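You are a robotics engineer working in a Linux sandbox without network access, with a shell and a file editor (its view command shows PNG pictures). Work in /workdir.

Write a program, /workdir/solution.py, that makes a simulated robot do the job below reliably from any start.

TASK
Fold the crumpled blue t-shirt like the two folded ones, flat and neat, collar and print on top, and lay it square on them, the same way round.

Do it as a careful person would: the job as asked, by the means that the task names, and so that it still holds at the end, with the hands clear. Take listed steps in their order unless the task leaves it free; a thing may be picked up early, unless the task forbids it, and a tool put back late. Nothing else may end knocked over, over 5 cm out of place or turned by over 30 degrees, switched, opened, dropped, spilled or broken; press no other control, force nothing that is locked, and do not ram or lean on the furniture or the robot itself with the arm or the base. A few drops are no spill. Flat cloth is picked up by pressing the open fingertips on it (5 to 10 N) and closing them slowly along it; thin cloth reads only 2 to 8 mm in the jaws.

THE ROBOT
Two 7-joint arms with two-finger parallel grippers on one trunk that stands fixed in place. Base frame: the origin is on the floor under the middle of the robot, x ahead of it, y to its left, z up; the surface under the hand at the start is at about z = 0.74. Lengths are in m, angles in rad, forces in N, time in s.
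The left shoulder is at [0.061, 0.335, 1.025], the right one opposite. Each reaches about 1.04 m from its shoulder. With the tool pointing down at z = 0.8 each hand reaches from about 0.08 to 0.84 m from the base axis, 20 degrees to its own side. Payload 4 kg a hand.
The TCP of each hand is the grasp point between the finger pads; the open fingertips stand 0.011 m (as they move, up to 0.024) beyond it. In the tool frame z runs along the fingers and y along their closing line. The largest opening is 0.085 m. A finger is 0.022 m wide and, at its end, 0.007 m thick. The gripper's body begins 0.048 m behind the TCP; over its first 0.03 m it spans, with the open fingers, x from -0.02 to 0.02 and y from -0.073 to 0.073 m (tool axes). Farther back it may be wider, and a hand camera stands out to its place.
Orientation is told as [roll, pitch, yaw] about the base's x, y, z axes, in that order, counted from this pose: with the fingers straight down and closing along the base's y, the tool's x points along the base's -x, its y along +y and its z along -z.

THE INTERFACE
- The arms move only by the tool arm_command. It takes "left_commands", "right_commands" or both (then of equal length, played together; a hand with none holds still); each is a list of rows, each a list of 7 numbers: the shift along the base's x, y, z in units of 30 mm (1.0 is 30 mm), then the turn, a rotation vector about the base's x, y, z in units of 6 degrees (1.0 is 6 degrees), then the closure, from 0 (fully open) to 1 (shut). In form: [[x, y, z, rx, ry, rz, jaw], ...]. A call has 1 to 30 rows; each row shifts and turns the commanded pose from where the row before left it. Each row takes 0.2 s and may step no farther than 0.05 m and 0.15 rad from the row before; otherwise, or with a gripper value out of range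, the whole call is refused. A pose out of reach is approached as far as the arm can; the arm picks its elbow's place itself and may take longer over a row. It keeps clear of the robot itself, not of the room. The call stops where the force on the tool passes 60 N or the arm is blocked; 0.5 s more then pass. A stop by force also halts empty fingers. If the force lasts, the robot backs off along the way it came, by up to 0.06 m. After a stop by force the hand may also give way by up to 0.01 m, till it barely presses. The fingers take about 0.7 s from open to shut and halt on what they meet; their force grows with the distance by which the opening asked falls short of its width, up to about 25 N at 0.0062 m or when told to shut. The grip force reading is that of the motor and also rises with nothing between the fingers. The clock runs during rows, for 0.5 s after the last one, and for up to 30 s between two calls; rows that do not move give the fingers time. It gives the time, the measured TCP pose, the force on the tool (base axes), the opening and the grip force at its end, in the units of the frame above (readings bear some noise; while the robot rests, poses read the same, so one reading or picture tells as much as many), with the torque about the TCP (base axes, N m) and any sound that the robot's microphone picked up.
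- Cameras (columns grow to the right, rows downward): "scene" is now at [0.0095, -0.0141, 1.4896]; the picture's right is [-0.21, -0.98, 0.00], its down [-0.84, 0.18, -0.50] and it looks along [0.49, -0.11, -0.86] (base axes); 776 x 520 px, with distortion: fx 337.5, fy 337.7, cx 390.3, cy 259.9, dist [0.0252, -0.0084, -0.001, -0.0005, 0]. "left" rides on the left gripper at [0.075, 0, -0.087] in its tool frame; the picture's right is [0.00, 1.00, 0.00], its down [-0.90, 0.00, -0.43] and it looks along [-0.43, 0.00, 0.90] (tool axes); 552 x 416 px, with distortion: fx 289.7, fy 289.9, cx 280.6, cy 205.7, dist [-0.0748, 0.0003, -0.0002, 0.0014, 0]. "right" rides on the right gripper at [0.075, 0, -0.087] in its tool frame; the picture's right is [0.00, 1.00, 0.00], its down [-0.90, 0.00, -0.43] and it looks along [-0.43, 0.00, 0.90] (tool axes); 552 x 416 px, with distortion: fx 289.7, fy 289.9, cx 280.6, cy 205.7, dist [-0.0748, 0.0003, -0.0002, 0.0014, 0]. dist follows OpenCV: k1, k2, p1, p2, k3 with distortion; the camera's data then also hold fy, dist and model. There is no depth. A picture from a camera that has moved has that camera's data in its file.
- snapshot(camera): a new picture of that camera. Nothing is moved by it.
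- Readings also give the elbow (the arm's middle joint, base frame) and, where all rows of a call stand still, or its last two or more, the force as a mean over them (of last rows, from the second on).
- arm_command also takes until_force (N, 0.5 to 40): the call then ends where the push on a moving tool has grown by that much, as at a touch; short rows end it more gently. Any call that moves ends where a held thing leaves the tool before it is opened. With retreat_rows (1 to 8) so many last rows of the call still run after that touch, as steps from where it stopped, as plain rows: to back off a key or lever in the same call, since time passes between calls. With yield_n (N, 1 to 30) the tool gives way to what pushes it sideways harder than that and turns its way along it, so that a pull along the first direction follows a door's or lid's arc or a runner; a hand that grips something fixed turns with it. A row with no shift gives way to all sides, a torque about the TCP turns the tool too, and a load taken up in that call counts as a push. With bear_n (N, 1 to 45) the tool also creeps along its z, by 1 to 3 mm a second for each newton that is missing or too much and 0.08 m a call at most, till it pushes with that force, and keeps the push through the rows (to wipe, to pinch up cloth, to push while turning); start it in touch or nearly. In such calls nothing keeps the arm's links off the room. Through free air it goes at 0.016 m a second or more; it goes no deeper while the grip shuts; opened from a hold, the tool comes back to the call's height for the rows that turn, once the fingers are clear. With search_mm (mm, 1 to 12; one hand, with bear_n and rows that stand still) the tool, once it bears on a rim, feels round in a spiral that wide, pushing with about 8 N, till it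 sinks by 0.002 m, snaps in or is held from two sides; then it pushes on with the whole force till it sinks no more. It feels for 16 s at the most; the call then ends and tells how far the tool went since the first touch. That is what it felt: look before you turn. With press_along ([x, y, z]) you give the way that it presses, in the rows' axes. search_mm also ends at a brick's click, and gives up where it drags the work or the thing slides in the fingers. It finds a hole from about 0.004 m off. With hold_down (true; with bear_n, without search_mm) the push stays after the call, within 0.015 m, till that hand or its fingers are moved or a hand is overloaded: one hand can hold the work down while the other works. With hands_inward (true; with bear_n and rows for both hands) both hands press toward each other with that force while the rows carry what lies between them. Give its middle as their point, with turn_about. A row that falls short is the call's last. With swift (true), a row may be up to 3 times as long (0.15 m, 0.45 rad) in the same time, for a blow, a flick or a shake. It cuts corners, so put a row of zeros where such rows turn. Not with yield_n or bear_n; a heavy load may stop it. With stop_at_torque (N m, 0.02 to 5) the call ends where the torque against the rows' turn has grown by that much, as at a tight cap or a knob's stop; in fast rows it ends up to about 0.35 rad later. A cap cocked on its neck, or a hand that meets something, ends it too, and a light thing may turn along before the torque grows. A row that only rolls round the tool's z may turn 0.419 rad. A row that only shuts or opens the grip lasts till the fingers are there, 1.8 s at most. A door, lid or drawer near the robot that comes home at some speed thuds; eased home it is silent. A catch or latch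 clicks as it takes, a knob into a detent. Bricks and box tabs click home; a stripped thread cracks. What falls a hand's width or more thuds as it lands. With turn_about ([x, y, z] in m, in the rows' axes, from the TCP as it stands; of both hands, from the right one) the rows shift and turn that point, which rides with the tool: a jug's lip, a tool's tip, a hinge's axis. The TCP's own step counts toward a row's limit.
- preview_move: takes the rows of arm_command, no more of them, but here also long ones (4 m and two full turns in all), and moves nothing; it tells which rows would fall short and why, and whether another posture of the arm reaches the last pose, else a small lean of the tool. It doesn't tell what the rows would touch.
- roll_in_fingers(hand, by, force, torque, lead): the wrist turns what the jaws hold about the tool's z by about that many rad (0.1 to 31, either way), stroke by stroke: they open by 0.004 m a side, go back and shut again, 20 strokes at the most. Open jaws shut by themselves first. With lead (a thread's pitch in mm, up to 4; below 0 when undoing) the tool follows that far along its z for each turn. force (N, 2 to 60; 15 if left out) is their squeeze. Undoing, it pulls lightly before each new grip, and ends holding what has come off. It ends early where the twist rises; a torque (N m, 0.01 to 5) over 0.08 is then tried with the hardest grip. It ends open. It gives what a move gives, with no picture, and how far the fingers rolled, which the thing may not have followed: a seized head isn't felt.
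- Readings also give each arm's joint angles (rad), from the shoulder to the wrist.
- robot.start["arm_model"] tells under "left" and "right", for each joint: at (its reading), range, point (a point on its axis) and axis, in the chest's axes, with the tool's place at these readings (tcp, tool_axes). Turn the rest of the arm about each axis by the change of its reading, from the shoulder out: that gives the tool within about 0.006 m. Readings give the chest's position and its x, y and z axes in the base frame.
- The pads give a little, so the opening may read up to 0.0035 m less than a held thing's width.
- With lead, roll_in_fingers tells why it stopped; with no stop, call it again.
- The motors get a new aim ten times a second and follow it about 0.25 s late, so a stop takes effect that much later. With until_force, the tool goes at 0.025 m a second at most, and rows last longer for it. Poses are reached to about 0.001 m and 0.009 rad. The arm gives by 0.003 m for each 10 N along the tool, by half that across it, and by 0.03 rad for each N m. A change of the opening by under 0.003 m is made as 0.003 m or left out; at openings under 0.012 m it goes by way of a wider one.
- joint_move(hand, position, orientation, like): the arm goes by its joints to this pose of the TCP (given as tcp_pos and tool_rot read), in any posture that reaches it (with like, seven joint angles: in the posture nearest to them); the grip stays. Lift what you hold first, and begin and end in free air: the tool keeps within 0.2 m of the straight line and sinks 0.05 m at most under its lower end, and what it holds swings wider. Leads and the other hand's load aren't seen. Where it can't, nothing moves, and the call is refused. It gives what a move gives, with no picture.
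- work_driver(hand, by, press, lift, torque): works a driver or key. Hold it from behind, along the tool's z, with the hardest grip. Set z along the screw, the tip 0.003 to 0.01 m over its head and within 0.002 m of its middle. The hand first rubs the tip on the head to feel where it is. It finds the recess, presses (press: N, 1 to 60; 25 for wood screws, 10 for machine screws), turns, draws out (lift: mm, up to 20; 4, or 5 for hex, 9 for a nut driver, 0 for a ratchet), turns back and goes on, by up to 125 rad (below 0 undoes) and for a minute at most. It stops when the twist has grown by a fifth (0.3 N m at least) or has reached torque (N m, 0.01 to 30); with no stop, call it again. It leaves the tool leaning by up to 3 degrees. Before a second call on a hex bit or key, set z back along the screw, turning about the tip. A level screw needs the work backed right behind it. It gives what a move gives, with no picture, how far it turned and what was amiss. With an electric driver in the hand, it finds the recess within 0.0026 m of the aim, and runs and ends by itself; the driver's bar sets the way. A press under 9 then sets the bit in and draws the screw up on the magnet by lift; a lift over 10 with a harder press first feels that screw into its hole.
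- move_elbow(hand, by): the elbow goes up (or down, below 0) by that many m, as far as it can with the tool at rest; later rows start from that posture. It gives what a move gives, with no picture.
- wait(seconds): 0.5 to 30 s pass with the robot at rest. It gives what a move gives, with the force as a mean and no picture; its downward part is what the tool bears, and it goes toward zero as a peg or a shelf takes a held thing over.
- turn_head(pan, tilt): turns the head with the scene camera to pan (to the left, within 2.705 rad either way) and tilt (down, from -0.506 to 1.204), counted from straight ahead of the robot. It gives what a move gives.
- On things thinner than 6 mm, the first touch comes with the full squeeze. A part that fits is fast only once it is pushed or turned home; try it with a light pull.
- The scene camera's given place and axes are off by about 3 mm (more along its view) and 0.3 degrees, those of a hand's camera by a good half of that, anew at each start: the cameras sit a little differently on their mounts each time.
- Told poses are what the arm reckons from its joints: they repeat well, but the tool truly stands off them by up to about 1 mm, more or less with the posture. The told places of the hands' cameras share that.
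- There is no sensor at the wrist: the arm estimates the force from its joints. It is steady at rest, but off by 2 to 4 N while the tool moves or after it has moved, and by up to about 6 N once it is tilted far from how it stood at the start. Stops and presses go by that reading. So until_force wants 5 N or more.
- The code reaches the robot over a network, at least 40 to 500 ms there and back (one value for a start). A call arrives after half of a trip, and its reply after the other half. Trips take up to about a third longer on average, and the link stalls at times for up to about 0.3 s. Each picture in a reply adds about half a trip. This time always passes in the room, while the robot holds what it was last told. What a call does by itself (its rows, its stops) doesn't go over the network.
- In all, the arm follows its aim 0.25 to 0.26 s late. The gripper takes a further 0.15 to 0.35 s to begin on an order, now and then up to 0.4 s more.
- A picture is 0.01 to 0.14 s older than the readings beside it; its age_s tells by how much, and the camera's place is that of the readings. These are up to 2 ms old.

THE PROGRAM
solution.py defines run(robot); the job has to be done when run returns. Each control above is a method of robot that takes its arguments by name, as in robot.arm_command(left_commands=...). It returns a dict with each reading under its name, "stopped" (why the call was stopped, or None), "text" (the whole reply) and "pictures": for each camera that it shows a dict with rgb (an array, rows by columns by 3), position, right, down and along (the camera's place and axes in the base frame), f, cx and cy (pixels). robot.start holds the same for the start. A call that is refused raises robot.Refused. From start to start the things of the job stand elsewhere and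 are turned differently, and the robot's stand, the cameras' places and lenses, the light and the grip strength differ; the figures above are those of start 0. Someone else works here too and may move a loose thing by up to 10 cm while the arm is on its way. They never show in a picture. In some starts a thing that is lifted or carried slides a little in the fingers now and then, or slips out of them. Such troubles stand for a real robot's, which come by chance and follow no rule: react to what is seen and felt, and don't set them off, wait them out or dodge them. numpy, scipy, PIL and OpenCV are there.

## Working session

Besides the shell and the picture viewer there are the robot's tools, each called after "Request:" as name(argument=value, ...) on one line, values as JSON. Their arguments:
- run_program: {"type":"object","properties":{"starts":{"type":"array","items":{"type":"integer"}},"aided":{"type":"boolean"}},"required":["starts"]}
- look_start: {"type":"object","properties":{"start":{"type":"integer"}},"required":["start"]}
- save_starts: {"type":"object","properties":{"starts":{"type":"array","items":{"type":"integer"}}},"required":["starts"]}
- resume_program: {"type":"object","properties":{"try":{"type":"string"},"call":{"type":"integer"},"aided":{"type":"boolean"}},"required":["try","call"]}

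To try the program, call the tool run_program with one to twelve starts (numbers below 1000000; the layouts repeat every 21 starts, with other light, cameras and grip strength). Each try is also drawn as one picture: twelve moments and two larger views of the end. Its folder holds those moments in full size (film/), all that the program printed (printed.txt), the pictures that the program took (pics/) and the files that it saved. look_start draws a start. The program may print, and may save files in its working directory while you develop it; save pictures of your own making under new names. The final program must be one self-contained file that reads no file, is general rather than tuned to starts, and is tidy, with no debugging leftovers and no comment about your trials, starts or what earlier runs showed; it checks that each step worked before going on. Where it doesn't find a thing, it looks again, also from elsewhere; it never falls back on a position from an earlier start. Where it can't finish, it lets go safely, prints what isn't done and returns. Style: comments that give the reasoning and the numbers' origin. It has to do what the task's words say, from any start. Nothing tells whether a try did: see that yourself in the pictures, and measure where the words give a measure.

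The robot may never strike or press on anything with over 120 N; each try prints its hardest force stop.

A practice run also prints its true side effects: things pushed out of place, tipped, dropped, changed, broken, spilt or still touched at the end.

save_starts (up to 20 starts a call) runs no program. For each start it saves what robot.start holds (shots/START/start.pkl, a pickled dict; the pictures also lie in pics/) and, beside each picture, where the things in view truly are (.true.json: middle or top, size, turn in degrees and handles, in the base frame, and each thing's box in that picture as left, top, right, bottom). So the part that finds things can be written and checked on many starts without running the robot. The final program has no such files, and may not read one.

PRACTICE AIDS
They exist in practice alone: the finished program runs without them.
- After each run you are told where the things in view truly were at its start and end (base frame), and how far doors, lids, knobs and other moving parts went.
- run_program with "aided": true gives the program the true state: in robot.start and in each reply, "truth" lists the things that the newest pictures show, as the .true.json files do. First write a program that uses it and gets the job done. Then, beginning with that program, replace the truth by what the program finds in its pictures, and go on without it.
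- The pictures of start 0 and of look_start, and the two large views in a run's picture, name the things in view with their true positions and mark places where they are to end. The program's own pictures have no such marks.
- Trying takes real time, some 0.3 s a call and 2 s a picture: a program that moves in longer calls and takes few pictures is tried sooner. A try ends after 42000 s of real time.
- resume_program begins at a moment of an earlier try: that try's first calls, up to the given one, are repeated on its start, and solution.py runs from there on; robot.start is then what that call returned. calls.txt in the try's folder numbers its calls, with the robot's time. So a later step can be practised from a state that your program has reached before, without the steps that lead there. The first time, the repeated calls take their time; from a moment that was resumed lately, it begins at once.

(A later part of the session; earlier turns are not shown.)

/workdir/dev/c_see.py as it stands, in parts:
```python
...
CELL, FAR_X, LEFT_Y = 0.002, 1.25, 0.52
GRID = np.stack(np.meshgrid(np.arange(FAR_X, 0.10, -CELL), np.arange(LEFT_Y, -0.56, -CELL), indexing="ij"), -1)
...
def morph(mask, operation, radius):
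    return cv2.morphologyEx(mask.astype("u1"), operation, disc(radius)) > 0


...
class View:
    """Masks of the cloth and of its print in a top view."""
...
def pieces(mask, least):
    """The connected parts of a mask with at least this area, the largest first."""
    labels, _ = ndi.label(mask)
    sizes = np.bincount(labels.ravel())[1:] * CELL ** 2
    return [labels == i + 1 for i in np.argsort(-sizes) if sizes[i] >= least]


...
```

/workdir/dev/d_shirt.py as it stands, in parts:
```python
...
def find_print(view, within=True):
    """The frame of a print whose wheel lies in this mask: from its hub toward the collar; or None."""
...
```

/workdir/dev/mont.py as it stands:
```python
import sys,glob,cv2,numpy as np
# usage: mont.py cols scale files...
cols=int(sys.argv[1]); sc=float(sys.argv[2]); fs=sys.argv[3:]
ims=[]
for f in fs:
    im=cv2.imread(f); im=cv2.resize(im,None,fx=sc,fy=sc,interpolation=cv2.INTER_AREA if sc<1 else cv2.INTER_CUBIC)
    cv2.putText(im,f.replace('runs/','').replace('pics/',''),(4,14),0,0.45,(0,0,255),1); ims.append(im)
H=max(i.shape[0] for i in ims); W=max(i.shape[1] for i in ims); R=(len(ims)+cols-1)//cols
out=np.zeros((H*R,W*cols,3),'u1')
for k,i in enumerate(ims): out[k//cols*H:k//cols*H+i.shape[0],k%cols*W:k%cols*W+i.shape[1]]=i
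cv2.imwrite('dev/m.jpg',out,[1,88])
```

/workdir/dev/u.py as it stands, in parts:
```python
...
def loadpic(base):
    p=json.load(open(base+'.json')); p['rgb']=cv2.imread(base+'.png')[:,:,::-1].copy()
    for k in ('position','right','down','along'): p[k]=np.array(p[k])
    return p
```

```bash
cd /workdir; for k in 0 12 19 5; do echo "=== $k"; grep -v '^ *$' runs/009_start$k/printed.txt | grep -vE '^     [lr] |^     T' | cut -c1-200; done
```

```text
=== 0
#1 [11s t=7.5] joint_move swing_to<survey<work  
#2 [27s t=16.7] joint_move swing_to<survey<work  
#3 [30s t=18.1] turn_head survey<work  
#4 [33s t=None] snapshot snapshot<survey<work  
pile [0.435 0.211] -0.7401174289953034 front 0.18599999999999905
#5 [86s t=22.3] arm_command play<pinch<take_ends 12 
#6 [205s t=27.2] arm_command play<take_ends<open_up 16 
#7 [214s t=None] snapshot snapshot<look<take_ends<open_up  
#8 [298s t=31.7] arm_command play<pinch<take_ends 11 
#9 [356s t=34.9] arm_command play<stretch_and_lay<open_up 7 
#10 [392s t=37.1] arm_command stretch_and_lay<open_up<work 6 stopped in row 4 (right hand): the force on the tool changed by as much as was asked; the commanded pose now lies on the row's line, as far
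span 0.454940118671238
#11 [464s t=41.5] arm_command play<stretch_and_lay<open_up 13 
#12 [472s t=None] snapshot snapshot<look<open_up<work  
#13 [509s t=44.5] arm_command play<open_up<work 4 
#14 [511s t=None] snapshot snapshot<look<work  
#15 [550s t=48.8] arm_command play<pinch<pinch_corners 10 
side lay 1.0 yellow 71 span 0.27538149404654616
#16 [767s t=56.1] arm_command play<lay_by_side<work 26 
#17 [822s t=59.9] arm_command park<lay_by_side<work 6 
#18 [824s t=None] snapshot snapshot<look<work  
#19 [863s t=64.0] arm_command play<pinch<pinch_corners 12 
side lay 1.0 yellow 0 span 0.30382018144923184
#20 [1008s t=72.1] arm_command play<lay_by_side<work 28 
#21 [1049s t=76.0] arm_command park<lay_by_side<work 6 
#22 [1051s t=None] snapshot snapshot<look<work  
body 0 [0.739 0.003] -107.6 gaps [0.003 0.013 0.023] wheel [0.283 0.019] 4.5 area 0.1381
fold line [0.016 0.082 0.377 0.107]
#23 [1100s t=81.5] arm_command play<pinch<pinch_line 15 
#24 [1210s t=88.5] arm_command play<fold_first_side<work 25 
#25 [1218s t=None] snapshot snapshot<fold_first_side<work  
#26 [1246s t=92.4] arm_command park<fold_first_side<work 9 
#27 [1248s t=None] snapshot snapshot<look<work  
body 1 [0.539 0.014] -89.2 gaps [0.002 0.011 0.034] wheel [0.294 0.001] 3.9 area 0.1113
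#28 [1282s t=97.2] arm_command play<pinch<take_ends 11 
#29 [1356s t=102.5] arm_command play<take_ends<open_up 18 
#30 [1365s t=None] snapshot snapshot<look<take_ends<open_up  
#31 [1414s t=106.2] arm_command play<pinch<take_ends 11 
#32 [1461s t=109.4] arm_command play<stretch_and_lay<open_up 7 
#33 [1507s t=112.3] arm_command stretch_and_lay<open_up<work 5 stopped in row 5 (left hand): the force on the tool changed by as much as was asked; the commanded pose now lies on the row's line, as fa
span 0.5161005933172816
#34 [1562s t=115.9] arm_command play<stretch_and_lay<open_up 13 
#35 [1571s t=None] snapshot snapshot<look<open_up<work  
#36 [1602s t=119.9] arm_command play<open_up<work 4 
#37 [1604s t=None] snapshot snapshot<look<work  
#38 [1637s t=125.1] arm_command play<pinch<pinch_corners 13 
side lay 1.0 yellow 40 span 0.31682470041133437
#39 [1761s t=133.5] arm_command play<lay_by_side<work 30 
#40 [1791s t=135.5] arm_command play<lay_by_side<work 2 
#41 [1822s t=138.9] arm_command park<lay_by_side<work 6 
#42 [1824s t=None] snapshot snapshot<look<work  
#43 [1852s t=143.0] arm_command play<pinch<pinch_corners 12 
side lay 1.0 yellow 0 span 0.30282294779338154
#44 [1958s t=150.4] arm_command play<lay_by_side<work 29 
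#45 [1986s t=154.3] arm_command park<lay_by_side<work 6 
#46 [1988s t=None] snapshot snapshot<look<work  
body 0 [ 0.737 -0.005] -109.7 gaps [0.005 0.026 0.037] wheel [0.261 0.   ] 2.6 area 0.1354
#47 [2028s t=159.3] arm_command play<pinch<pinch_corners 12 
side lay -1.0 yellow 120 span 0.3093377748545239
#48 [2129s t=166.7] arm_command play<lay_by_side<work 27 
#49 [2156s t=170.6] arm_command park<lay_by_side<work 7 
#50 [2158s t=None] snapshot snapshot<look<work  
=== 12
#1 [11s t=7.5] joint_move swing_to<survey<work  
#2 [27s t=16.8] joint_move swing_to<survey<work  
#3 [30s t=18.2] turn_head survey<work  
#4 [32s t=None] snapshot snapshot<survey<work  
pile [0.493 0.257] 2.309831782603356 front 0.2479999999999991
#5 [86s t=22.4] arm_command play<pinch<take_ends 13 
#6 [203s t=27.2] arm_command play<take_ends<open_up 16 
#7 [211s t=None] snapshot snapshot<look<take_ends<open_up  
#8 [286s t=31.3] arm_command play<pinch<take_ends 11 
#9 [333s t=34.4] arm_command play<stretch_and_lay<open_up 7 
#10 [369s t=37.1] arm_command stretch_and_lay<open_up<work 7 stopped in row 6 (left hand): the force on the tool changed by as much as was asked; the commanded pose now lies on the row's line, as far 
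span 0.4752390222914741
#11 [424s t=40.7] arm_command play<stretch_and_lay<open_up 13 
#12 [431s t=None] snapshot snapshot<look<open_up<work  
#13 [468s t=43.5] arm_command play<open_up<work 4 
#14 [470s t=None] snapshot snapshot<look<work  
#15 [512s t=48.1] arm_command play<pinch<pinch_corners 11 
side lay 1.0 yellow 60 span 0.29401855115720354
#16 [719s t=55.1] arm_command play<lay_by_side<work 25 
#17 [776s t=58.0] arm_command park<lay_by_side<work 6 
#18 [779s t=None] snapshot snapshot<look<work  
#19 [824s t=62.0] arm_command play<pinch<pinch_corners 12 
side lay 1.0 yellow 0 span 0.2566689457500954
#20 [1001s t=69.7] arm_command play<lay_by_side<work 27 
#21 [1039s t=73.2] arm_command park<lay_by_side<work 6 
#22 [1042s t=None] snapshot snapshot<look<work  
body 0 [0.806 0.029] -116.9 gaps [0.019 0.064 0.08 ] wheel [0.271 0.018] 16.1 area 0.1113
#23 [1077s t=77.5] arm_command play<pinch<pinch_corners 12 
side lay -1.0 yellow 92 span 0.27056463968329897
#24 [1196s t=83.1] arm_command play<lay_by_side<work 23 
#25 [1228s t=85.8] arm_command park<lay_by_side<work 7 
#26 [1230s t=None] snapshot snapshot<look<work  
#27 [1258s t=89.7] arm_command play<pinch<take_ends 12 
#28 [1334s t=95.0] arm_command play<take_ends<open_up 17 
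#29 [1339s t=None] snapshot snapshot<look<take_ends<open_up  
#30 [1385s t=98.5] arm_command play<pinch<take_ends 11 
#31 [1431s t=101.6] arm_command play<stretch_and_lay<open_up 7 
#32 [1474s t=104.4] arm_command stretch_and_lay<open_up<work 6 stopped in row 6 (left hand): the force on the tool changed by as much as was asked; the commanded pose now lies on the row's line, as fa
span 0.4972995592851801
#33 [1532s t=108.0] arm_command play<stretch_and_lay<open_up 13 
#34 [1539s t=None] snapshot snapshot<look<open_up<work  
#35 [1575s t=110.8] arm_command play<open_up<work 4 
#36 [1577s t=None] snapshot snapshot<look<work  
#37 [1604s t=115.1] arm_command play<pinch<pinch_corners 12 
side lay 1.0 yellow 0 span 0.2445603867562644
#38 [1724s t=122.8] arm_command play<lay_by_side<work 28 
#39 [1750s t=125.5] arm_command park<lay_by_side<work 6 
#40 [1752s t=None] snapshot snapshot<look<work  
#41 [1785s t=130.1] arm_command play<pinch<pinch_corners 11 
side lay -1.0 yellow 0 span 0.27790073379057767
#42 [1890s t=136.5] arm_command play<lay_by_side<work 23 
#43 [1919s t=140.1] arm_command park<lay_by_side<work 7 
#44 [1921s t=None] snapshot snapshot<look<work  
body 0 [0.394 0.041] -68.8 gaps [0.005 0.029 0.043] wheel [0.286 0.002] 2.7 area 0.1319
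#45 [1962s t=145.2] arm_command play<pinch<pinch_corners 15 
side lay 1.0 yellow 168 span 0.27139919725646344
#46 [2097s t=153.6] arm_command play<lay_by_side<work 28 
#47 [2123s t=158.2] arm_command park<lay_by_side<work 12 
#48 [2129s t=163.1] joint_move swing_to<park<lay_by_side<work  
#49 [2132s t=None] snapshot snapshot<look<work  
=== 19
#1 [11s t=7.7] joint_move swing_to<survey<work  
#2 [28s t=17.5] joint_move swing_to<survey<work  
#3 [31s t=18.8] turn_head survey<work  
#4 [33s t=None] snapshot snapshot<survey<work  
pile [0.625 0.204] -29.39322034040421 front 0.39399999999999924
#5 [84s t=22.4] arm_command play<pinch<take_ends 12 
#6 [204s t=27.1] arm_command play<take_ends<open_up 16 
#7 [209s t=None] snapshot snapshot<look<take_ends<open_up  
#8 [275s t=30.3] arm_command play<pinch<take_ends 11 
#9 [332s t=33.3] arm_command play<stretch_and_lay<open_up 7 
#10 [373s t=36.1] arm_command stretch_and_lay<open_up<work 8 stopped in row 6 (left hand): the force on the tool changed by as much as was asked; the commanded pose now lies on the row's line, as far 
span 0.4723481129476433
#11 [435s t=40.2] arm_command play<stretch_and_lay<open_up 12 
#12 [439s t=None] snapshot snapshot<look<open_up<work  
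#13 [472s t=42.8] arm_command play<open_up<work 4 
#14 [474s t=None] snapshot snapshot<look<work  
#15 [514s t=46.9] arm_command play<pinch<pinch_corners 11 
side lay 1.0 yellow 31 span 0.281293593693815
#16 [734s t=54.8] arm_command play<lay_by_side<work 30 
#17 [786s t=58.7] arm_command park<lay_by_side<work 6 
#18 [788s t=None] snapshot snapshot<look<work  
#19 [850s t=63.0] arm_command play<pinch<pinch_corners 12 
side lay 1.0 yellow 0 span 0.30033581161339973
#20 [1016s t=71.3] arm_command play<lay_by_side<work 30 
#21 [1052s t=75.1] arm_command park<lay_by_side<work 6 
#22 [1054s t=None] snapshot snapshot<look<work  
#23 [1102s t=79.7] arm_command play<pinch<pinch_corners 12 
side lay 1.0 yellow 37 span 0.28528952526428686
#24 [1228s t=87.2] arm_command play<lay_by_side<work 30 
#25 [1245s t=88.1] arm_command play<lay_by_side<work 1 
#26 [1276s t=90.9] arm_command park<lay_by_side<work 6 
#27 [1278s t=None] snapshot snapshot<look<work  
#28 [1304s t=94.7] arm_command play<pinch<take_ends 13 
#29 [1372s t=100.1] arm_command play<take_ends<open_up 18 
#30 [1377s t=None] snapshot snapshot<look<take_ends<open_up  
#31 [1422s t=103.3] arm_command play<pinch<take_ends 11 
#32 [1473s t=106.2] arm_command play<stretch_and_lay<open_up 7 
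#33 [1516s t=108.6] arm_command stretch_and_lay<open_up<work 8 stopped in row 5 (left hand): the force on the tool changed by as much as was asked; the commanded pose now lies on the row's line, as fa
span 0.43961030283983926
#34 [1593s t=112.9] arm_command play<stretch_and_lay<open_up 13 
#35 [1598s t=None] snapshot snapshot<look<open_up<work  
#36 [1632s t=115.3] arm_command play<open_up<work 4 
#37 [1636s t=None] snapshot snapshot<look<open_up<work  
#38 [1670s t=118.1] arm_command play<pinch<pinch_corners 12 
     !! left hand out of reach, approached as far as the arm can: row 4 (row 4: the arm would meet the other arm; short by 0.054 m and 0.017 rad)
Setback: a move was cut short
#39 [1742s t=124.0] arm_command park<clear<work 10 
     !! left hand out of reach, approached as far as the arm can: row 5 (row 5: the arm would meet the other arm; short by 0.042 m and 0.0 rad)
#40 [1746s t=125.4] arm_command park<clear<work 2 
#41 [1753s t=129.7] joint_move swing_to<park<clear<work  
#42 [1759s t=133.3] joint_move swing_to<park<clear<work  
#43 [1761s t=None] snapshot snapshot<look<work  
#44 [1799s t=140.0] arm_command play<pinch<pinch_corners 13 
side lay 1.0 yellow 0 span 0.3173282107643177
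#45 [1839s t=142.1] arm_command play<lay_by_side<work 30 
     !! left hand out of reach, approached as far as the arm can: row 2 (row 2: the arm would meet the other arm; short by 0.035 m and 0.0 rad)
Setback: a move was cut short
#46 [1902s t=147.2] arm_command park<clear<work 13 
#47 [1910s t=152.1] joint_move swing_to<park<clear<work  
#48 [1912s t=None] snapshot snapshot<look<work  
#49 [1958s t=156.1] arm_command play<pinch<take_ends 11 
#50 [2022s t=160.1] arm_command play<take_ends<open_up 16 
#51 [2026s t=None] snapshot snapshot<look<take_ends<open_up  
#52 [2090s t=163.4] arm_command play<pinch<take_ends 12 
#53 [2148s t=166.4] arm_command play<stretch_and_lay<open_up 7 
#54 [2182s t=168.5] arm_command stretch_and_lay<open_up<work 12 stopped in row 4 (left hand): the force on the tool changed by as much as was asked; the commanded pose now lies on the row's line, as f
span 0.3483998083478207
#55 [2252s t=172.7] arm_command play<stretch_and_lay<open_up 12 
#56 [2257s t=None] snapshot snapshot<look<open_up<work  
#57 [2296s t=175.6] arm_command play<open_up<work 5 
#58 [2299s t=None] snapshot snapshot<look<work  
#59 [2336s t=180.1] arm_command play<pinch<pinch_corners 12 
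side lay 1.0 yellow 0 span 0.28174703766478626
#60 [2471s t=188.1] arm_command play<lay_by_side<work 30 
#61 [2496s t=189.3] arm_command play<lay_by_side<work 3 
#62 [2527s t=192.9] arm_command park<lay_by_side<work 7 
#63 [2529s t=None] snapshot snapshot<look<work  
=== 5
#1 [10s t=7.1] joint_move swing_to<survey<work  
#2 [25s t=16.7] joint_move swing_to<survey<work  
#3 [28s t=17.8] turn_head survey<work  
#4 [29s t=None] snapshot snapshot<survey<work  
pile [0.683 0.244] 6.816024427224355 front 0.49599999999999933
#5 [78s t=21.3] arm_command play<pinch<take_ends 12 
#6 [134s t=23.6] arm_command play<take_ends<open_up 16 stopped in row 9 (right hand): the arm was blocked; the commanded pose is now the measured one
Setback: a move was cut short
#7 [155s t=24.3] arm_command park<clear<work 14 stopped in row 1 (right hand): the arm was blocked; the commanded pose is now the measured one
#8 [214s t=26.5] arm_command park<clear<work 2 
#9 [222s t=28.3] joint_move swing_to<park<clear<work  
#10 [227s t=30.8] joint_move swing_to<park<clear<work  
#11 [230s t=None] snapshot snapshot<look<work  
#12 [264s t=34.3] arm_command play<pinch<take_ends 13 
#13 [330s t=38.2] arm_command play<take_ends<open_up 16 
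#14 [333s t=None] snapshot snapshot<look<take_ends<open_up  
#15 [389s t=41.8] arm_command play<pinch<take_ends 11 
#16 [436s t=44.7] arm_command play<stretch_and_lay<open_up 7 
#17 [477s t=47.1] arm_command stretch_and_lay<open_up<work 4 stopped in row 4 (right hand): the force on the tool changed by as much as was asked; the commanded pose now lies on the row's line, as far
span 0.5145956984208067
#18 [537s t=50.1] arm_command play<stretch_and_lay<open_up 11 
#19 [541s t=None] snapshot snapshot<look<open_up<work  
#20 [602s t=52.5] arm_command play<open_up<work 4 
#21 [605s t=None] snapshot snapshot<look<work  
#22 [692s t=56.5] arm_command play<pinch<pinch_corners 12 
side lay 1.0 yellow 0 span 0.26061215962096357
#23 [866s t=63.5] arm_command play<lay_by_side<work 30 
#24 [918s t=65.8] arm_command play<lay_by_side<work 2 
#25 [961s t=70.8] arm_command park<lay_by_side<work 12 
#26 [963s t=None] snapshot snapshot<look<work  
#27 [1017s t=76.4] arm_command play<pinch<pinch_corners 12 
side lay -1.0 yellow 50 span 0.3153451584938292
#28 [1118s t=82.7] arm_command play<lay_by_side<work 23 
#29 [1158s t=85.2] arm_command park<lay_by_side<work 6 
#30 [1161s t=None] snapshot snapshot<look<work  
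#31 [1179s t=89.0] arm_command play<pinch<take_ends 14 
Setback: the cloth is not in the fingers
#32 [1184s t=91.2] arm_command park<clear<work 7 
#33 [1186s t=None] snapshot snapshot<look<work  
#34 [1192s t=95.0] arm_command play<pinch<take_ends 14 
Setback: the cloth is not in the fingers
#35 [1197s t=97.9] arm_command park<clear<work 7 
#36 [1199s t=None] snapshot snapshot<look<work  
#37 [1205s t=101.6] arm_command play<pinch<take_ends 14 
Setback: the cloth is not in the fingers
#38 [1209s t=104.3] arm_command park<clear<work 7 
#39 [1212s t=None] snapshot snapshot<look<work  
#40 [1219s t=108.8] arm_command play<pinch<take_ends 14 
Setback: the cloth is not in the fingers
#41 [1224s t=110.9] arm_command park<clear<work 7 
#42 [1226s t=None] snapshot snapshot<look<work  
```

```bash
cd /workdir; cat dev/tops.py; ls runs/009_start0/pics/*scene.png; python3 dev/tops.py 5 0.002 0.15 0.95 -0.52 0.2 0.745 $(ls runs/009_start0/pics/*scene.png | tail -n +2)
```

```text
import sys; sys.path.insert(0,'dev')
from u import *
# tops.py cols res x0 x1 y0 y1 z files
cols=int(sys.argv[1]); res,x0,x1,y0,y1,z=map(float,sys.argv[2:8]); ims=[]
for f in sys.argv[8:]:
    p=loadpic(f[:-4]); im=top(p,z,x0,x1,y0,y1,res)[:,:,::-1].copy()
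    g=np.percentile(im,95); im=np.clip((im/g)**0.8*235,0,255).astype('u1')
    im=grid(im,x1,y1,res); cv2.putText(im,f.replace('runs/','').replace('pics/',''),(40,im.shape[0]-6),0,0.45,(0,0,255),1); ims.append(im)
while len(ims)%cols: ims.append(ims[0]*0)
cv2.imwrite('dev/m.jpg',np.vstack([np.hstack(ims[i:i+cols]) for i in range(0,len(ims),cols)]),[1,90])
runs/009_start0/pics/000_scene.png
runs/009_start0/pics/006_scene.png
runs/009_start0/pics/010_scene.png
runs/009_start0/pics/017_scene.png
runs/009_start0/pics/019_scene.png
runs/009_start0/pics/024_scene.png
runs/009_start0/pics/029_scene.png
runs/009_start0/pics/034_scene.png
runs/009_start0/pics/036_scene.png
runs/009_start0/pics/040_scene.png
runs/009_start0/pics/047_scene.png
runs/009_start0/pics/049_scene.png
runs/009_start0/pics/055_scene.png
runs/009_start0/pics/060_scene.png
runs/009_start0/pics/065_scene.png
```

View /workdir/dev/m.jpg

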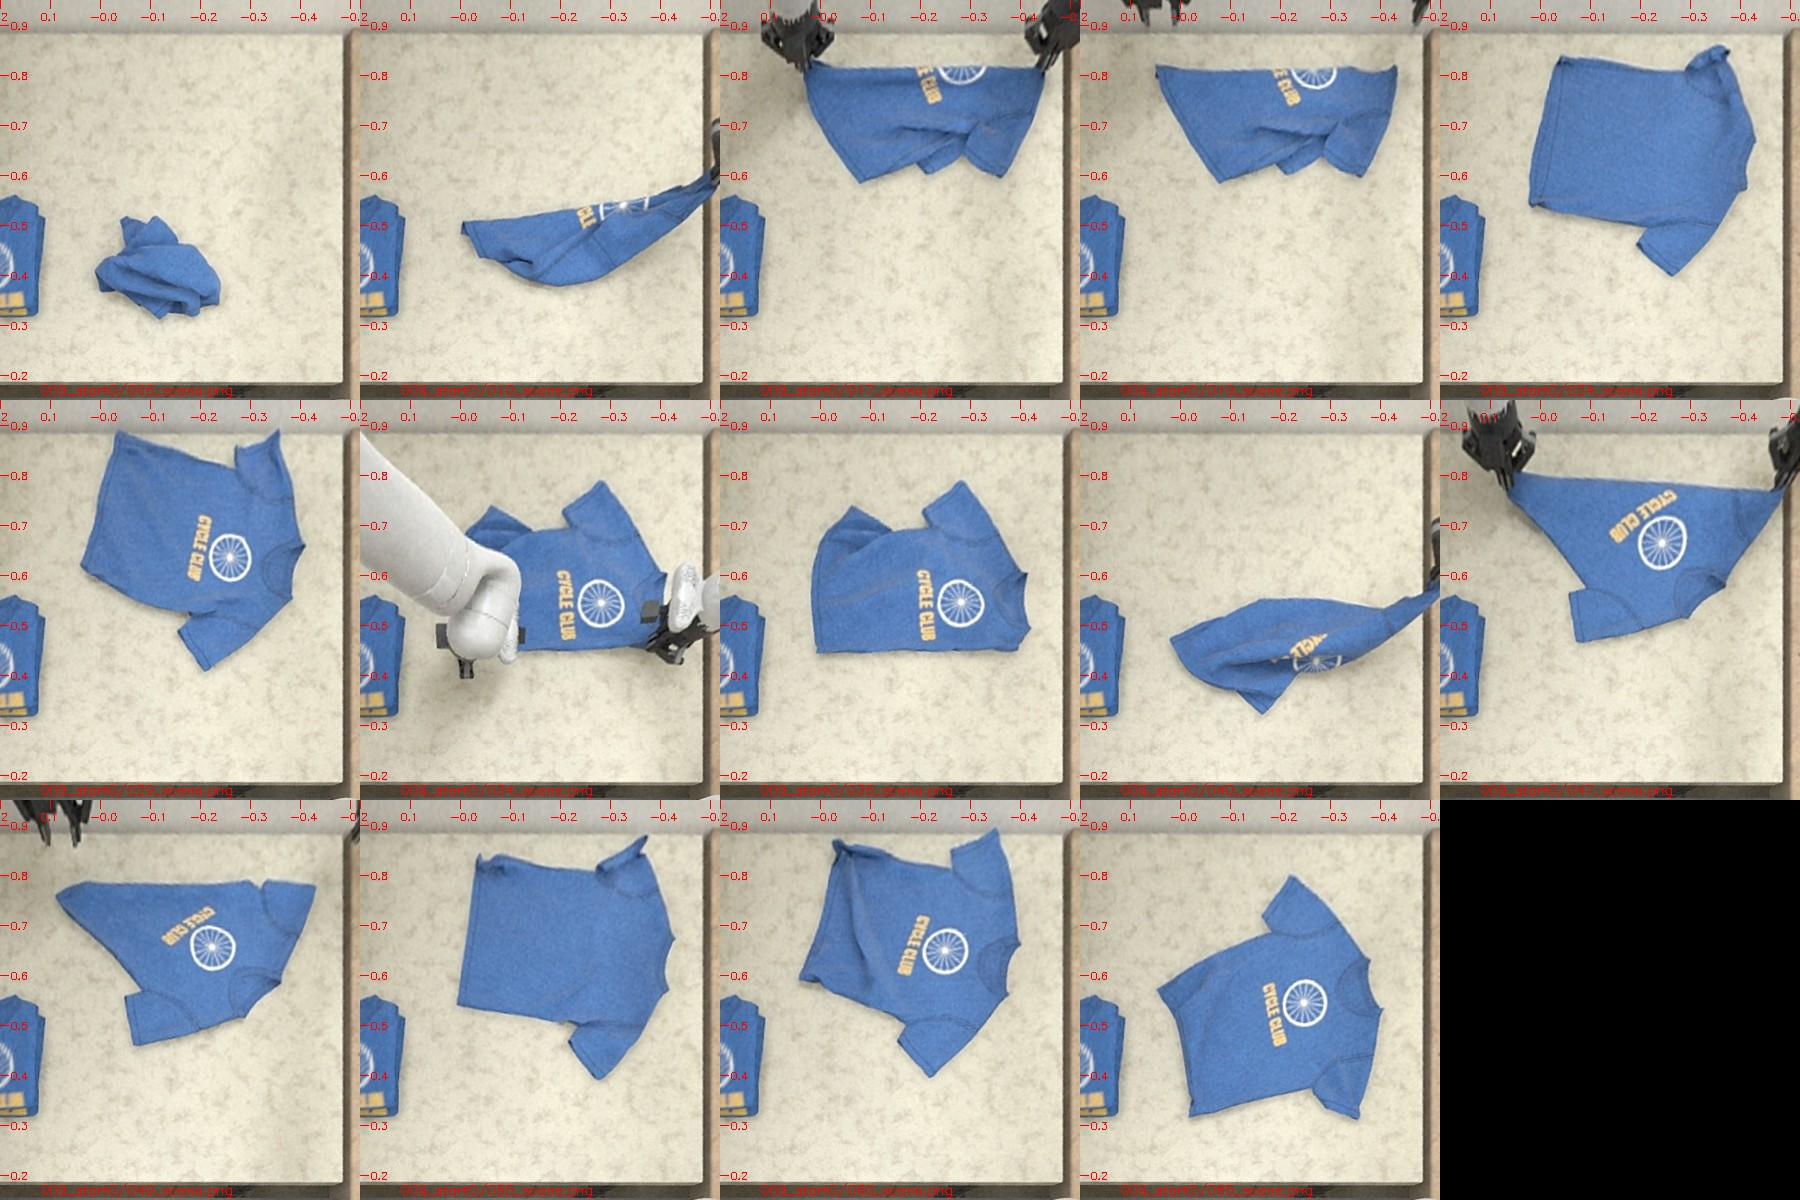

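```bash
cd /workdir; python3 dev/tops.py 5 0.002 0.2 1.0 -0.52 0.2 0.745 $(ls runs/009_start12/pics/*scene.png | tail -n +2); cp dev/m.jpg dev/m1.jpg; python3 dev/tops.py 6 0.0025 0.35 1.15 -0.55 0.2 0.745 $(ls runs/009_start19/pics/*scene.png | tail -n +2); cp dev/m.jpg dev/m2.jpg;  python3 dev/tops.py 5 0.0025 0.3 1.25 -0.55 0.2 0.745 $(ls runs/009_start5/pics/*scene.png | tail -n +2 | head -10)
```

```text
(no output)
```

View /workdir/dev/m1.jpg

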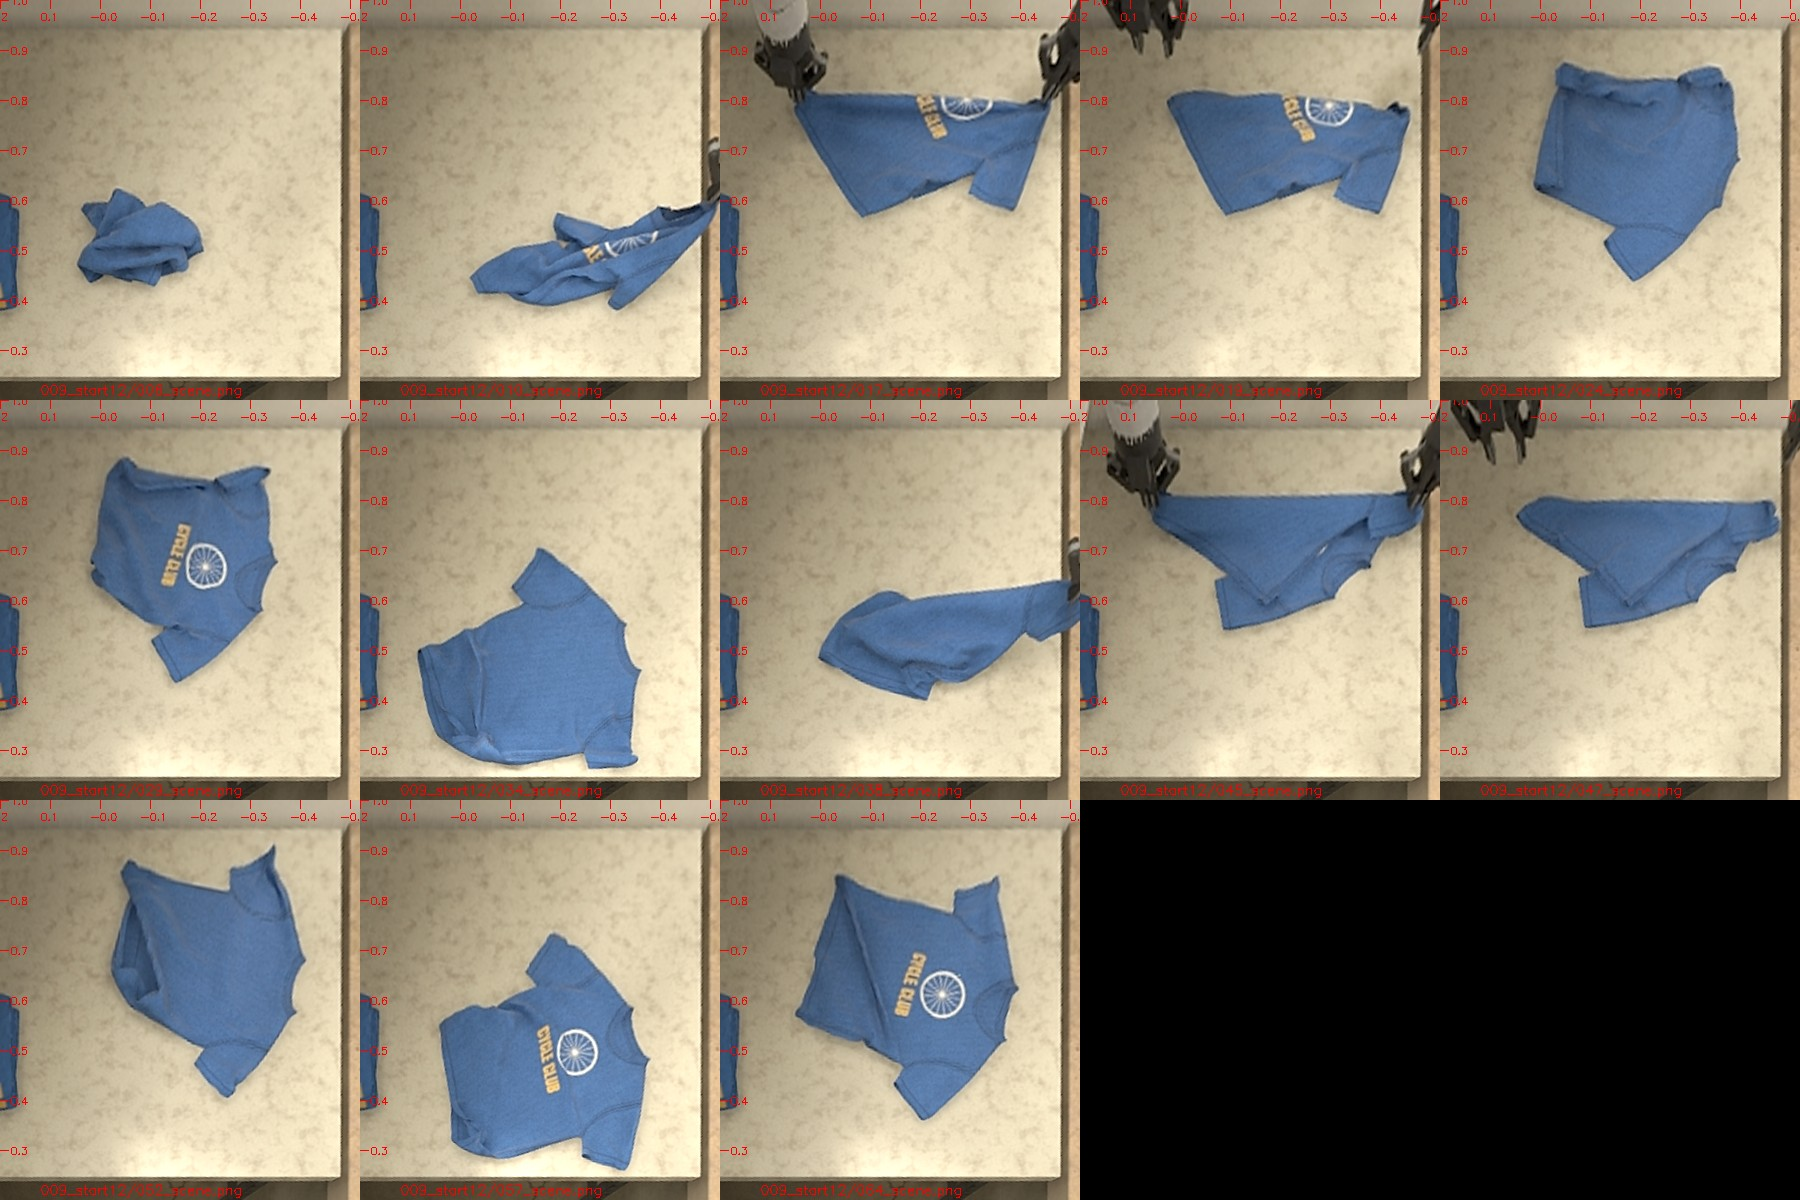

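View /workdir/dev/m2.jpg

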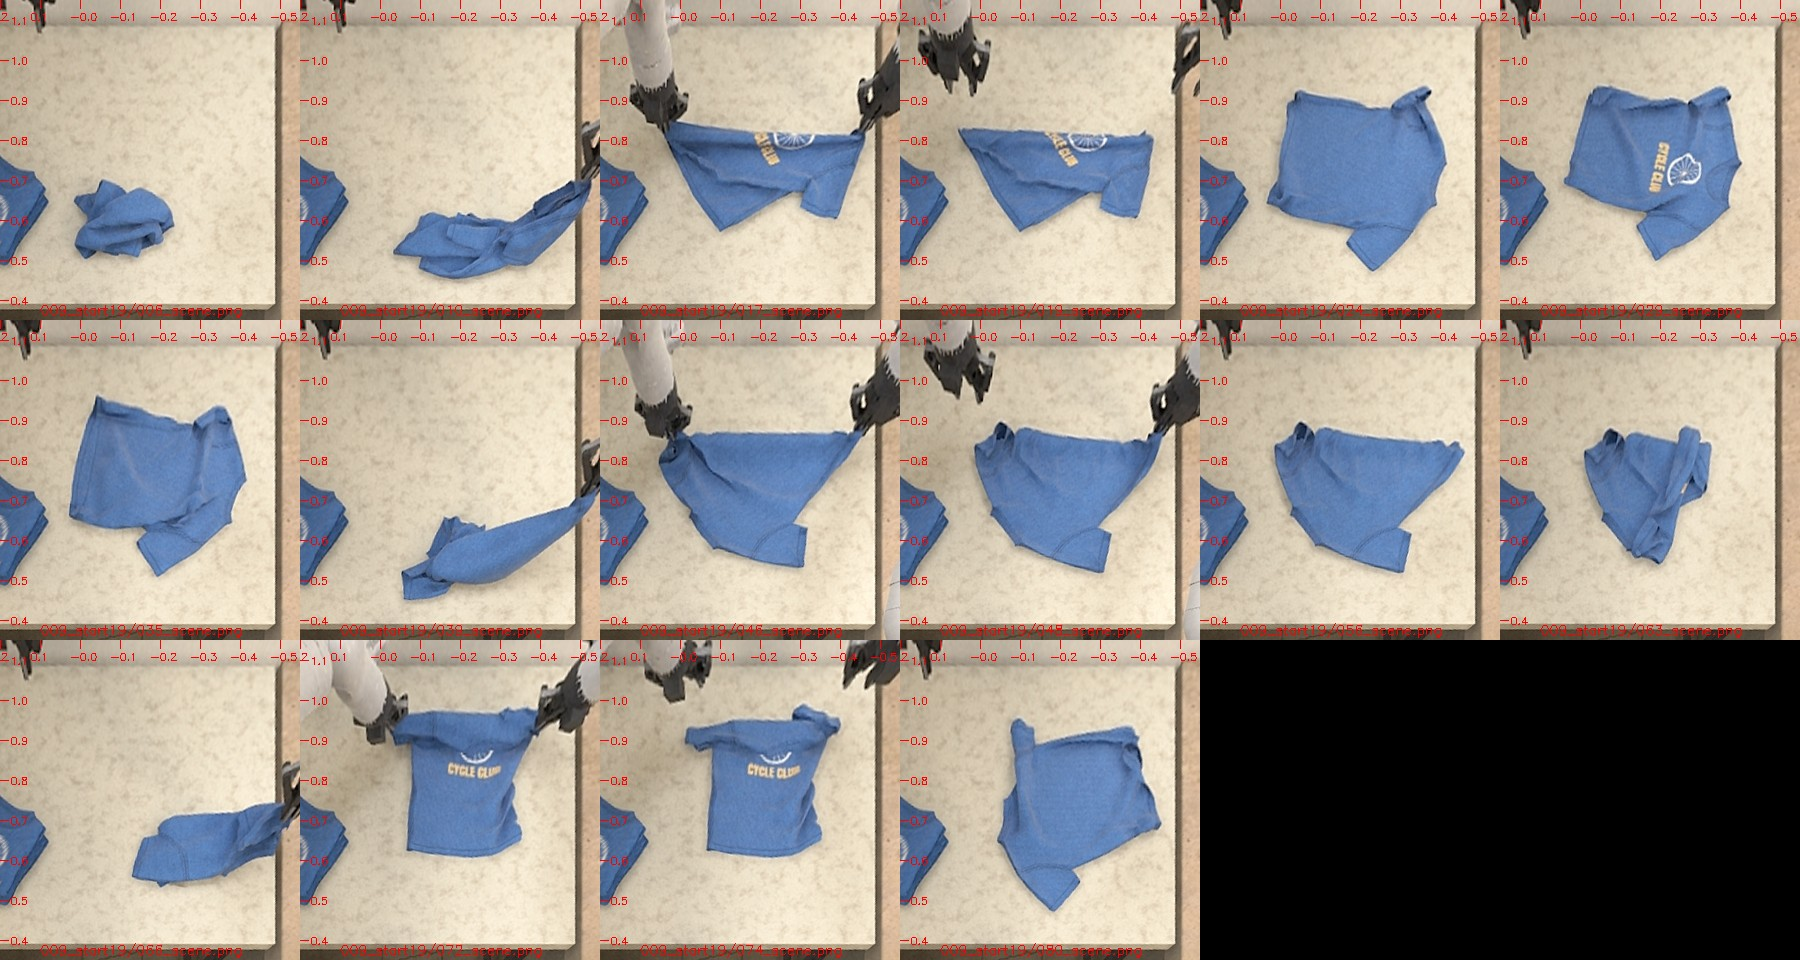

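View /workdir/dev/m.jpg

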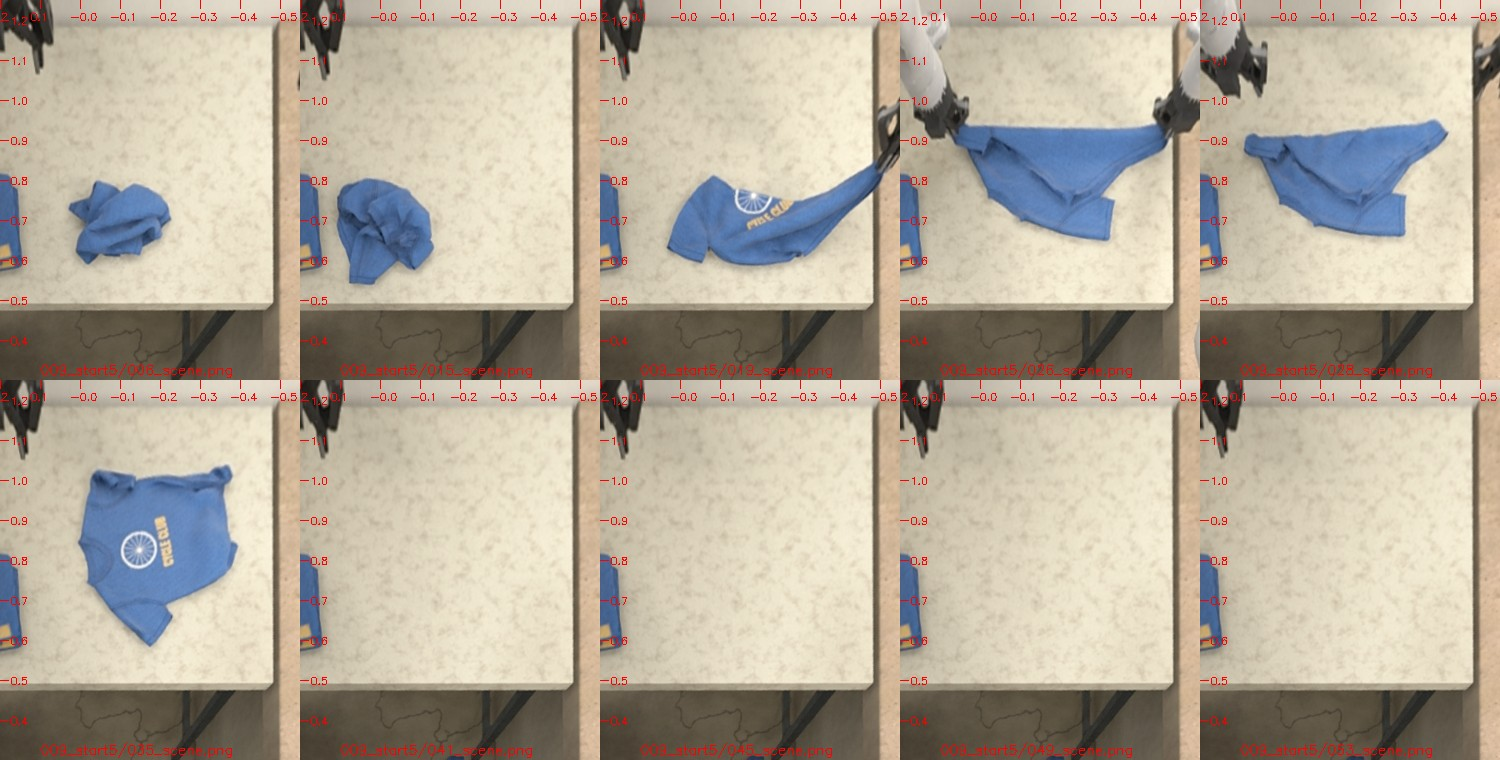

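```bash
cd /workdir; grep -A3 -E '^#(5|6|7|8|13) ' runs/009_start5/printed.txt | cut -c1-220; which gcc cc g++ clang tcc rustc go; python3 -c "import numba" ; python3 -c "import mujoco"; cat dev/load.py dev/u.py; python3 dev/mont.py 3 0.8 runs/009_start5/film/*0[123]*.png; ls runs/009_start5/film
```

```text
#5 [78s t=21.3] arm_command play<pinch<take_ends 12 
     r [0.733 0.011 0.748] face 0.32 z 0.39,0.13 F [0.2, -2.1, 3.4] o 0.0055 3.9 elb [ 0.38 -0.16  1.24]
#6 [134s t=23.6] arm_command play<take_ends<open_up 16 stopped in row 9 (right hand): the arm was blocked; the commanded pose is now the measured one
     r [ 0.685 -0.025  0.901] face 0.06 z 0.18,0.11 F [4.0, -1.9, -10.1] o 0.0015 27.4 elb [ 0.35 -0.2   1.3 ]
Setback: a move was cut short
#7 [155s t=24.3] arm_command park<clear<work 14 stopped in row 1 (right hand): the arm was blocked; the commanded pose is now the measured one
     l [0.663 0.101 1.045] face -0.00 z 0.35,-0.02 F [1.8, 0.3, -0.3] o 0.0851 0.0 elb [0.26 0.23 1.38]
     r [ 0.645 -0.038  0.758] face 0.06 z -0.01,0.01 F [5.1, 1.2, -8.6] o 0.0015 27.8 elb [ 0.39 -0.17  1.23]
#8 [214s t=26.5] arm_command park<clear<work 2 
     l [0.661 0.102 1.145] face -0.01 z 0.34,-0.02 F [0.1, 0.3, -0.3] o 0.0405 0.0 elb [0.27 0.23 1.38]
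     r [ 0.641 -0.039  0.848] face 0.05 z -0.04,0.00 F [0.8, -2.4, -0.7] o 0.0401 0.0 elb [ 0.38 -0.18  1.25]
#9 [222s t=28.3] joint_move swing_to<park<clear<work  
--
#13 [330s t=38.2] arm_command play<take_ends<open_up 16 
     r [ 0.665 -0.41   0.899] face -0.01 z 0.07,-0.00 F [-0.4, -0.3, -1.4] o 0.0032 27.7 elb [ 0.35 -0.37  1.33]
#14 [333s t=None] snapshot snapshot<look<take_ends<open_up  
     T [[0.607, -0.295, 0.742], [0.653, -0.41, 0.909], [0.671, -0.161, 0.754], [0.642, 0.027, 0.745]] [0.742, -0.119, 0.742] 0.41 0.913
import sys,glob,json,time,pickle,re; sys.path.insert(0,'dev')
exec(''.join(open(f'dev/{n}.py').read() for n in ('a_base','b_arms','c_see','d_shirt')))
from u import loadpic
np.set_printoptions(suppress=True,precision=4,linewidth=200)
def px(q): return cells(q).round().astype(int)
import pickle, cv2, numpy as np, json
def project(p,P):
    P=np.asarray(P,float)-np.asarray(p['position'])
    z=P@np.asarray(p['along']); x=P@np.asarray(p['right'])/z; y=P@np.asarray(p['down'])/z
    k1,k2,p1,p2,k3=p['dist']; r2=x*x+y*y
    g=1+k1*r2+k2*r2**2+k3*r2**3
    u=x*g+2*p1*x*y+p2*(r2+2*x*x); v=y*g+p1*(r2+2*y*y)+2*p2*x*y
    bad=(z<=0.01)|(r2>3)
    return np.where(bad,-1e4,u*p['f']+p['cx']),np.where(bad,-1e4,v*p['fy']+p['cy'])
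def top(p,z=0.74,x0=0.05,x1=1.1,y0=-0.65,y1=0.75,res=0.002):
    xs=np.arange(x1,x0,-res); ys=np.arange(y1,y0,-res)
    X,Y=np.meshgrid(xs,ys,indexing='ij')
    u,v=project(p,np.stack([X,Y,np.full_like(X,z)],-1))
    return cv2.remap(p['rgb'],u.astype('f4'),v.astype('f4'),cv2.INTER_CUBIC)
def grid(im,x1,y1,res,step=0.1):
    im=im.copy()
    for x in np.arange(-1,2,step):
        r=int(round((x1-x)/res))
        if 0<=r<im.shape[0]: cv2.line(im,(0,r),(8,r),(0,0,255),1); cv2.putText(im,f'{x:.1f}',(10,r+4),0,0.35,(0,0,255),1)
    for y in np.arange(-1,2,step):
        c=int(round((y1-y)/res))
        if 0<=c<im.shape[1]: cv2.line(im,(c,0),(c,8),(0,0,255),1); cv2.putText(im,f'{y:.1f}',(c-10,20),0,0.35,(0,0,255),1)
    return im
def loadpic(base):
    p=json.load(open(base+'.json')); p['rgb']=cv2.imread(base+'.png')[:,:,::-1].copy()
    for k in ('position','right','down','along'): p[k]=np.array(p[k])
    return p
00_0s.png
01_17s.png
02_31s.png
03_38s.png
04_50s.png
05_53s.png
06_71s.png
07_83s.png
08_91s.png
09_98s.png
10_111s.png
11_111s.pngwhich: no gcc in (/usr/local/sbin:/usr/local/bin:/usr/sbin:/usr/bin:/sbin:/bin)
which: no cc in (/usr/local/sbin:/usr/local/bin:/usr/sbin:/usr/bin:/sbin:/bin)
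which: no g++ in (/usr/local/sbin:/usr/local/bin:/usr/sbin:/usr/bin:/sbin:/bin)
which: no clang in (/usr/local/sbin:/usr/local/bin:/usr/sbin:/usr/bin:/sbin:/bin)
which: no tcc in (/usr/local/sbin:/usr/local/bin:/usr/sbin:/usr/bin:/sbin:/bin)
which: no rustc in (/usr/local/sbin:/usr/local/bin:/usr/sbin:/usr/bin:/sbin:/bin)
which: no go in (/usr/local/sbin:/usr/local/bin:/usr/sbin:/usr/bin:/sbin:/bin)
Traceback (most recent call last):
  File "<string>", line 1, in <module>
    import numba
ModuleNotFoundError: No module named 'numba'
```

```bash
cd /workdir; cat > dev/t10.py <<'E'
exec(open('dev/load.py').read())
for f in sorted(glob.glob('runs/009_start*/pics/*scene.png')):
    if '000_' in f: continue
    p=loadpic(f[:-4]); v=View(p,0.005)
    ps=pieces(v.cloth&(GRID[...,1]<0.1)&(GRID[...,1]>-0.53),0.004)
    if not ps: continue
    m=morph(ps[0],cv2.MORPH_ERODE,0.008)
    ground=np.median(v.red[m]); ink=m&(v.red>2.0*ground)
    print(f[5:],'area',round(ps[0].sum()*CELL**2,3),'yellow',(v.yellow&m).sum(),'ink',ink.sum(),(m&(v.red>1.6*ground)).sum(),'print',find_print(v,ps[0]) is not None)
E
python3 dev/t10.py
```

```text
009_start0/pics/006_scene.png area 0.032 yellow 0 ink 0 0 print False
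009_start0/pics/010_scene.png area 0.052 yellow 32 ink 233 353 print False
009_start0/pics/017_scene.png area 0.087 yellow 85 ink 536 724 print False
009_start0/pics/019_scene.png area 0.083 yellow 71 ink 582 797 print False
009_start0/pics/024_scene.png area 0.14 yellow 0 ink 0 0 print False
009_start0/pics/029_scene.png area 0.138 yellow 127 ink 1438 2158 print True
009_start0/pics/034_scene.png area 0.082 yellow 190 ink 1431 2157 print True
009_start0/pics/036_scene.png area 0.111 yellow 177 ink 1603 2363 print True
009_start0/pics/040_scene.png area 0.064 yellow 119 ink 456 620 print False
009_start0/pics/047_scene.png area 0.111 yellow 214 ink 1794 2686 print True
009_start0/pics/049_scene.png area 0.108 yellow 40 ink 1255 1964 print False
009_start0/pics/055_scene.png area 0.135 yellow 0 ink 0 0 print False
009_start0/pics/060_scene.png area 0.135 yellow 120 ink 1368 2049 print True
009_start0/pics/065_scene.png area 0.136 yellow 136 ink 1409 2129 print True
009_start12/pics/006_scene.png area 0.033 yellow 0 ink 0 0 print False
009_start12/pics/010_scene.png area 0.056 yellow 4 ink 323 604 print False
009_start12/pics/017_scene.png area 0.09 yellow 51 ink 533 836 print False
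009_start12/pics/019_scene.png area 0.086 yellow 56 ink 791 1208 print False
009_start12/pics/024_scene.png area 0.119 yellow 0 ink 0 0 print False
009_start12/pics/029_scene.png area 0.111 yellow 92 ink 1272 1889 print True
009_start12/pics/034_scene.png area 0.129 yellow 0 ink 0 0 print False
009_start12/pics/038_scene.png area 0.075 yellow 0 ink 0 0 print False
009_start12/pics/045_scene.png area 0.088 yellow 0 ink 3 21 print False
009_start12/pics/047_scene.png area 0.083 yellow 0 ink 0 2 print False
009_start12/pics/052_scene.png area 0.12 yellow 0 ink 0 0 print False
009_start12/pics/057_scene.png area 0.132 yellow 168 ink 1280 1929 print True
009_start12/pics/064_scene.png area 0.135 yellow 114 ink 1459 2210 print True
009_start19/pics/006_scene.png area 0.034 yellow 0 ink 0 0 print False
009_start19/pics/010_scene.png area 0.057 yellow 0 ink 0 0 print False
009_start19/pics/017_scene.png area 0.087 yellow 74 ink 363 630 print False
009_start19/pics/019_scene.png area 0.081 yellow 31 ink 358 572 print False
009_start19/pics/024_scene.png area 0.133 yellow 0 ink 0 0 print False
009_start19/pics/029_scene.png area 0.126 yellow 37 ink 1114 1648 print False
009_start19/pics/035_scene.png area 0.13 yellow 0 ink 0 0 print False
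009_start19/pics/039_scene.png area 0.052 yellow 0 ink 0 3 print False
009_start19/pics/046_scene.png area 0.111 yellow 0 ink 0 1 print False
009_start19/pics/048_scene.png area 0.108 yellow 0 ink 0 0 print False
009_start19/pics/056_scene.png area 0.108 yellow 0 ink 0 1 print False
009_start19/pics/063_scene.png area 0.07 yellow 0 ink 36 66 print False
009_start19/pics/066_scene.png area 0.052 yellow 0 ink 0 0 print False
009_start19/pics/072_scene.png area 0.102 yellow 6 ink 797 1075 print False
009_start19/pics/074_scene.png area 0.097 yellow 0 ink 751 1037 print False
009_start19/pics/080_scene.png area 0.12 yellow 0 ink 0 0 print False
009_start5/pics/006_scene.png area 0.034 yellow 0 ink 0 0 print False
009_start5/pics/015_scene.png area 0.046 yellow 0 ink 0 0 print False
009_start5/pics/019_scene.png area 0.072 yellow 30 ink 776 1259 print True
009_start5/pics/026_scene.png area 0.094 yellow 0 ink 0 1 print False
009_start5/pics/028_scene.png area 0.088 yellow 0 ink 0 1 print False
009_start5/pics/035_scene.png area 0.119 yellow 50 ink 1318 1925 print False
009_start5/pics/041_scene.png area 0.01 yellow 0 ink 0 1 print False
009_start5/pics/045_scene.png area 0.01 yellow 0 ink 0 1 print False
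009_start5/pics/049_scene.png area 0.01 yellow 0 ink 0 1 print False
009_start5/pics/053_scene.png area 0.01 yellow 0 ink 0 1 print False
009_start5/pics/057_scene.png area 0.01 yellow 0 ink 0 1 print False
```

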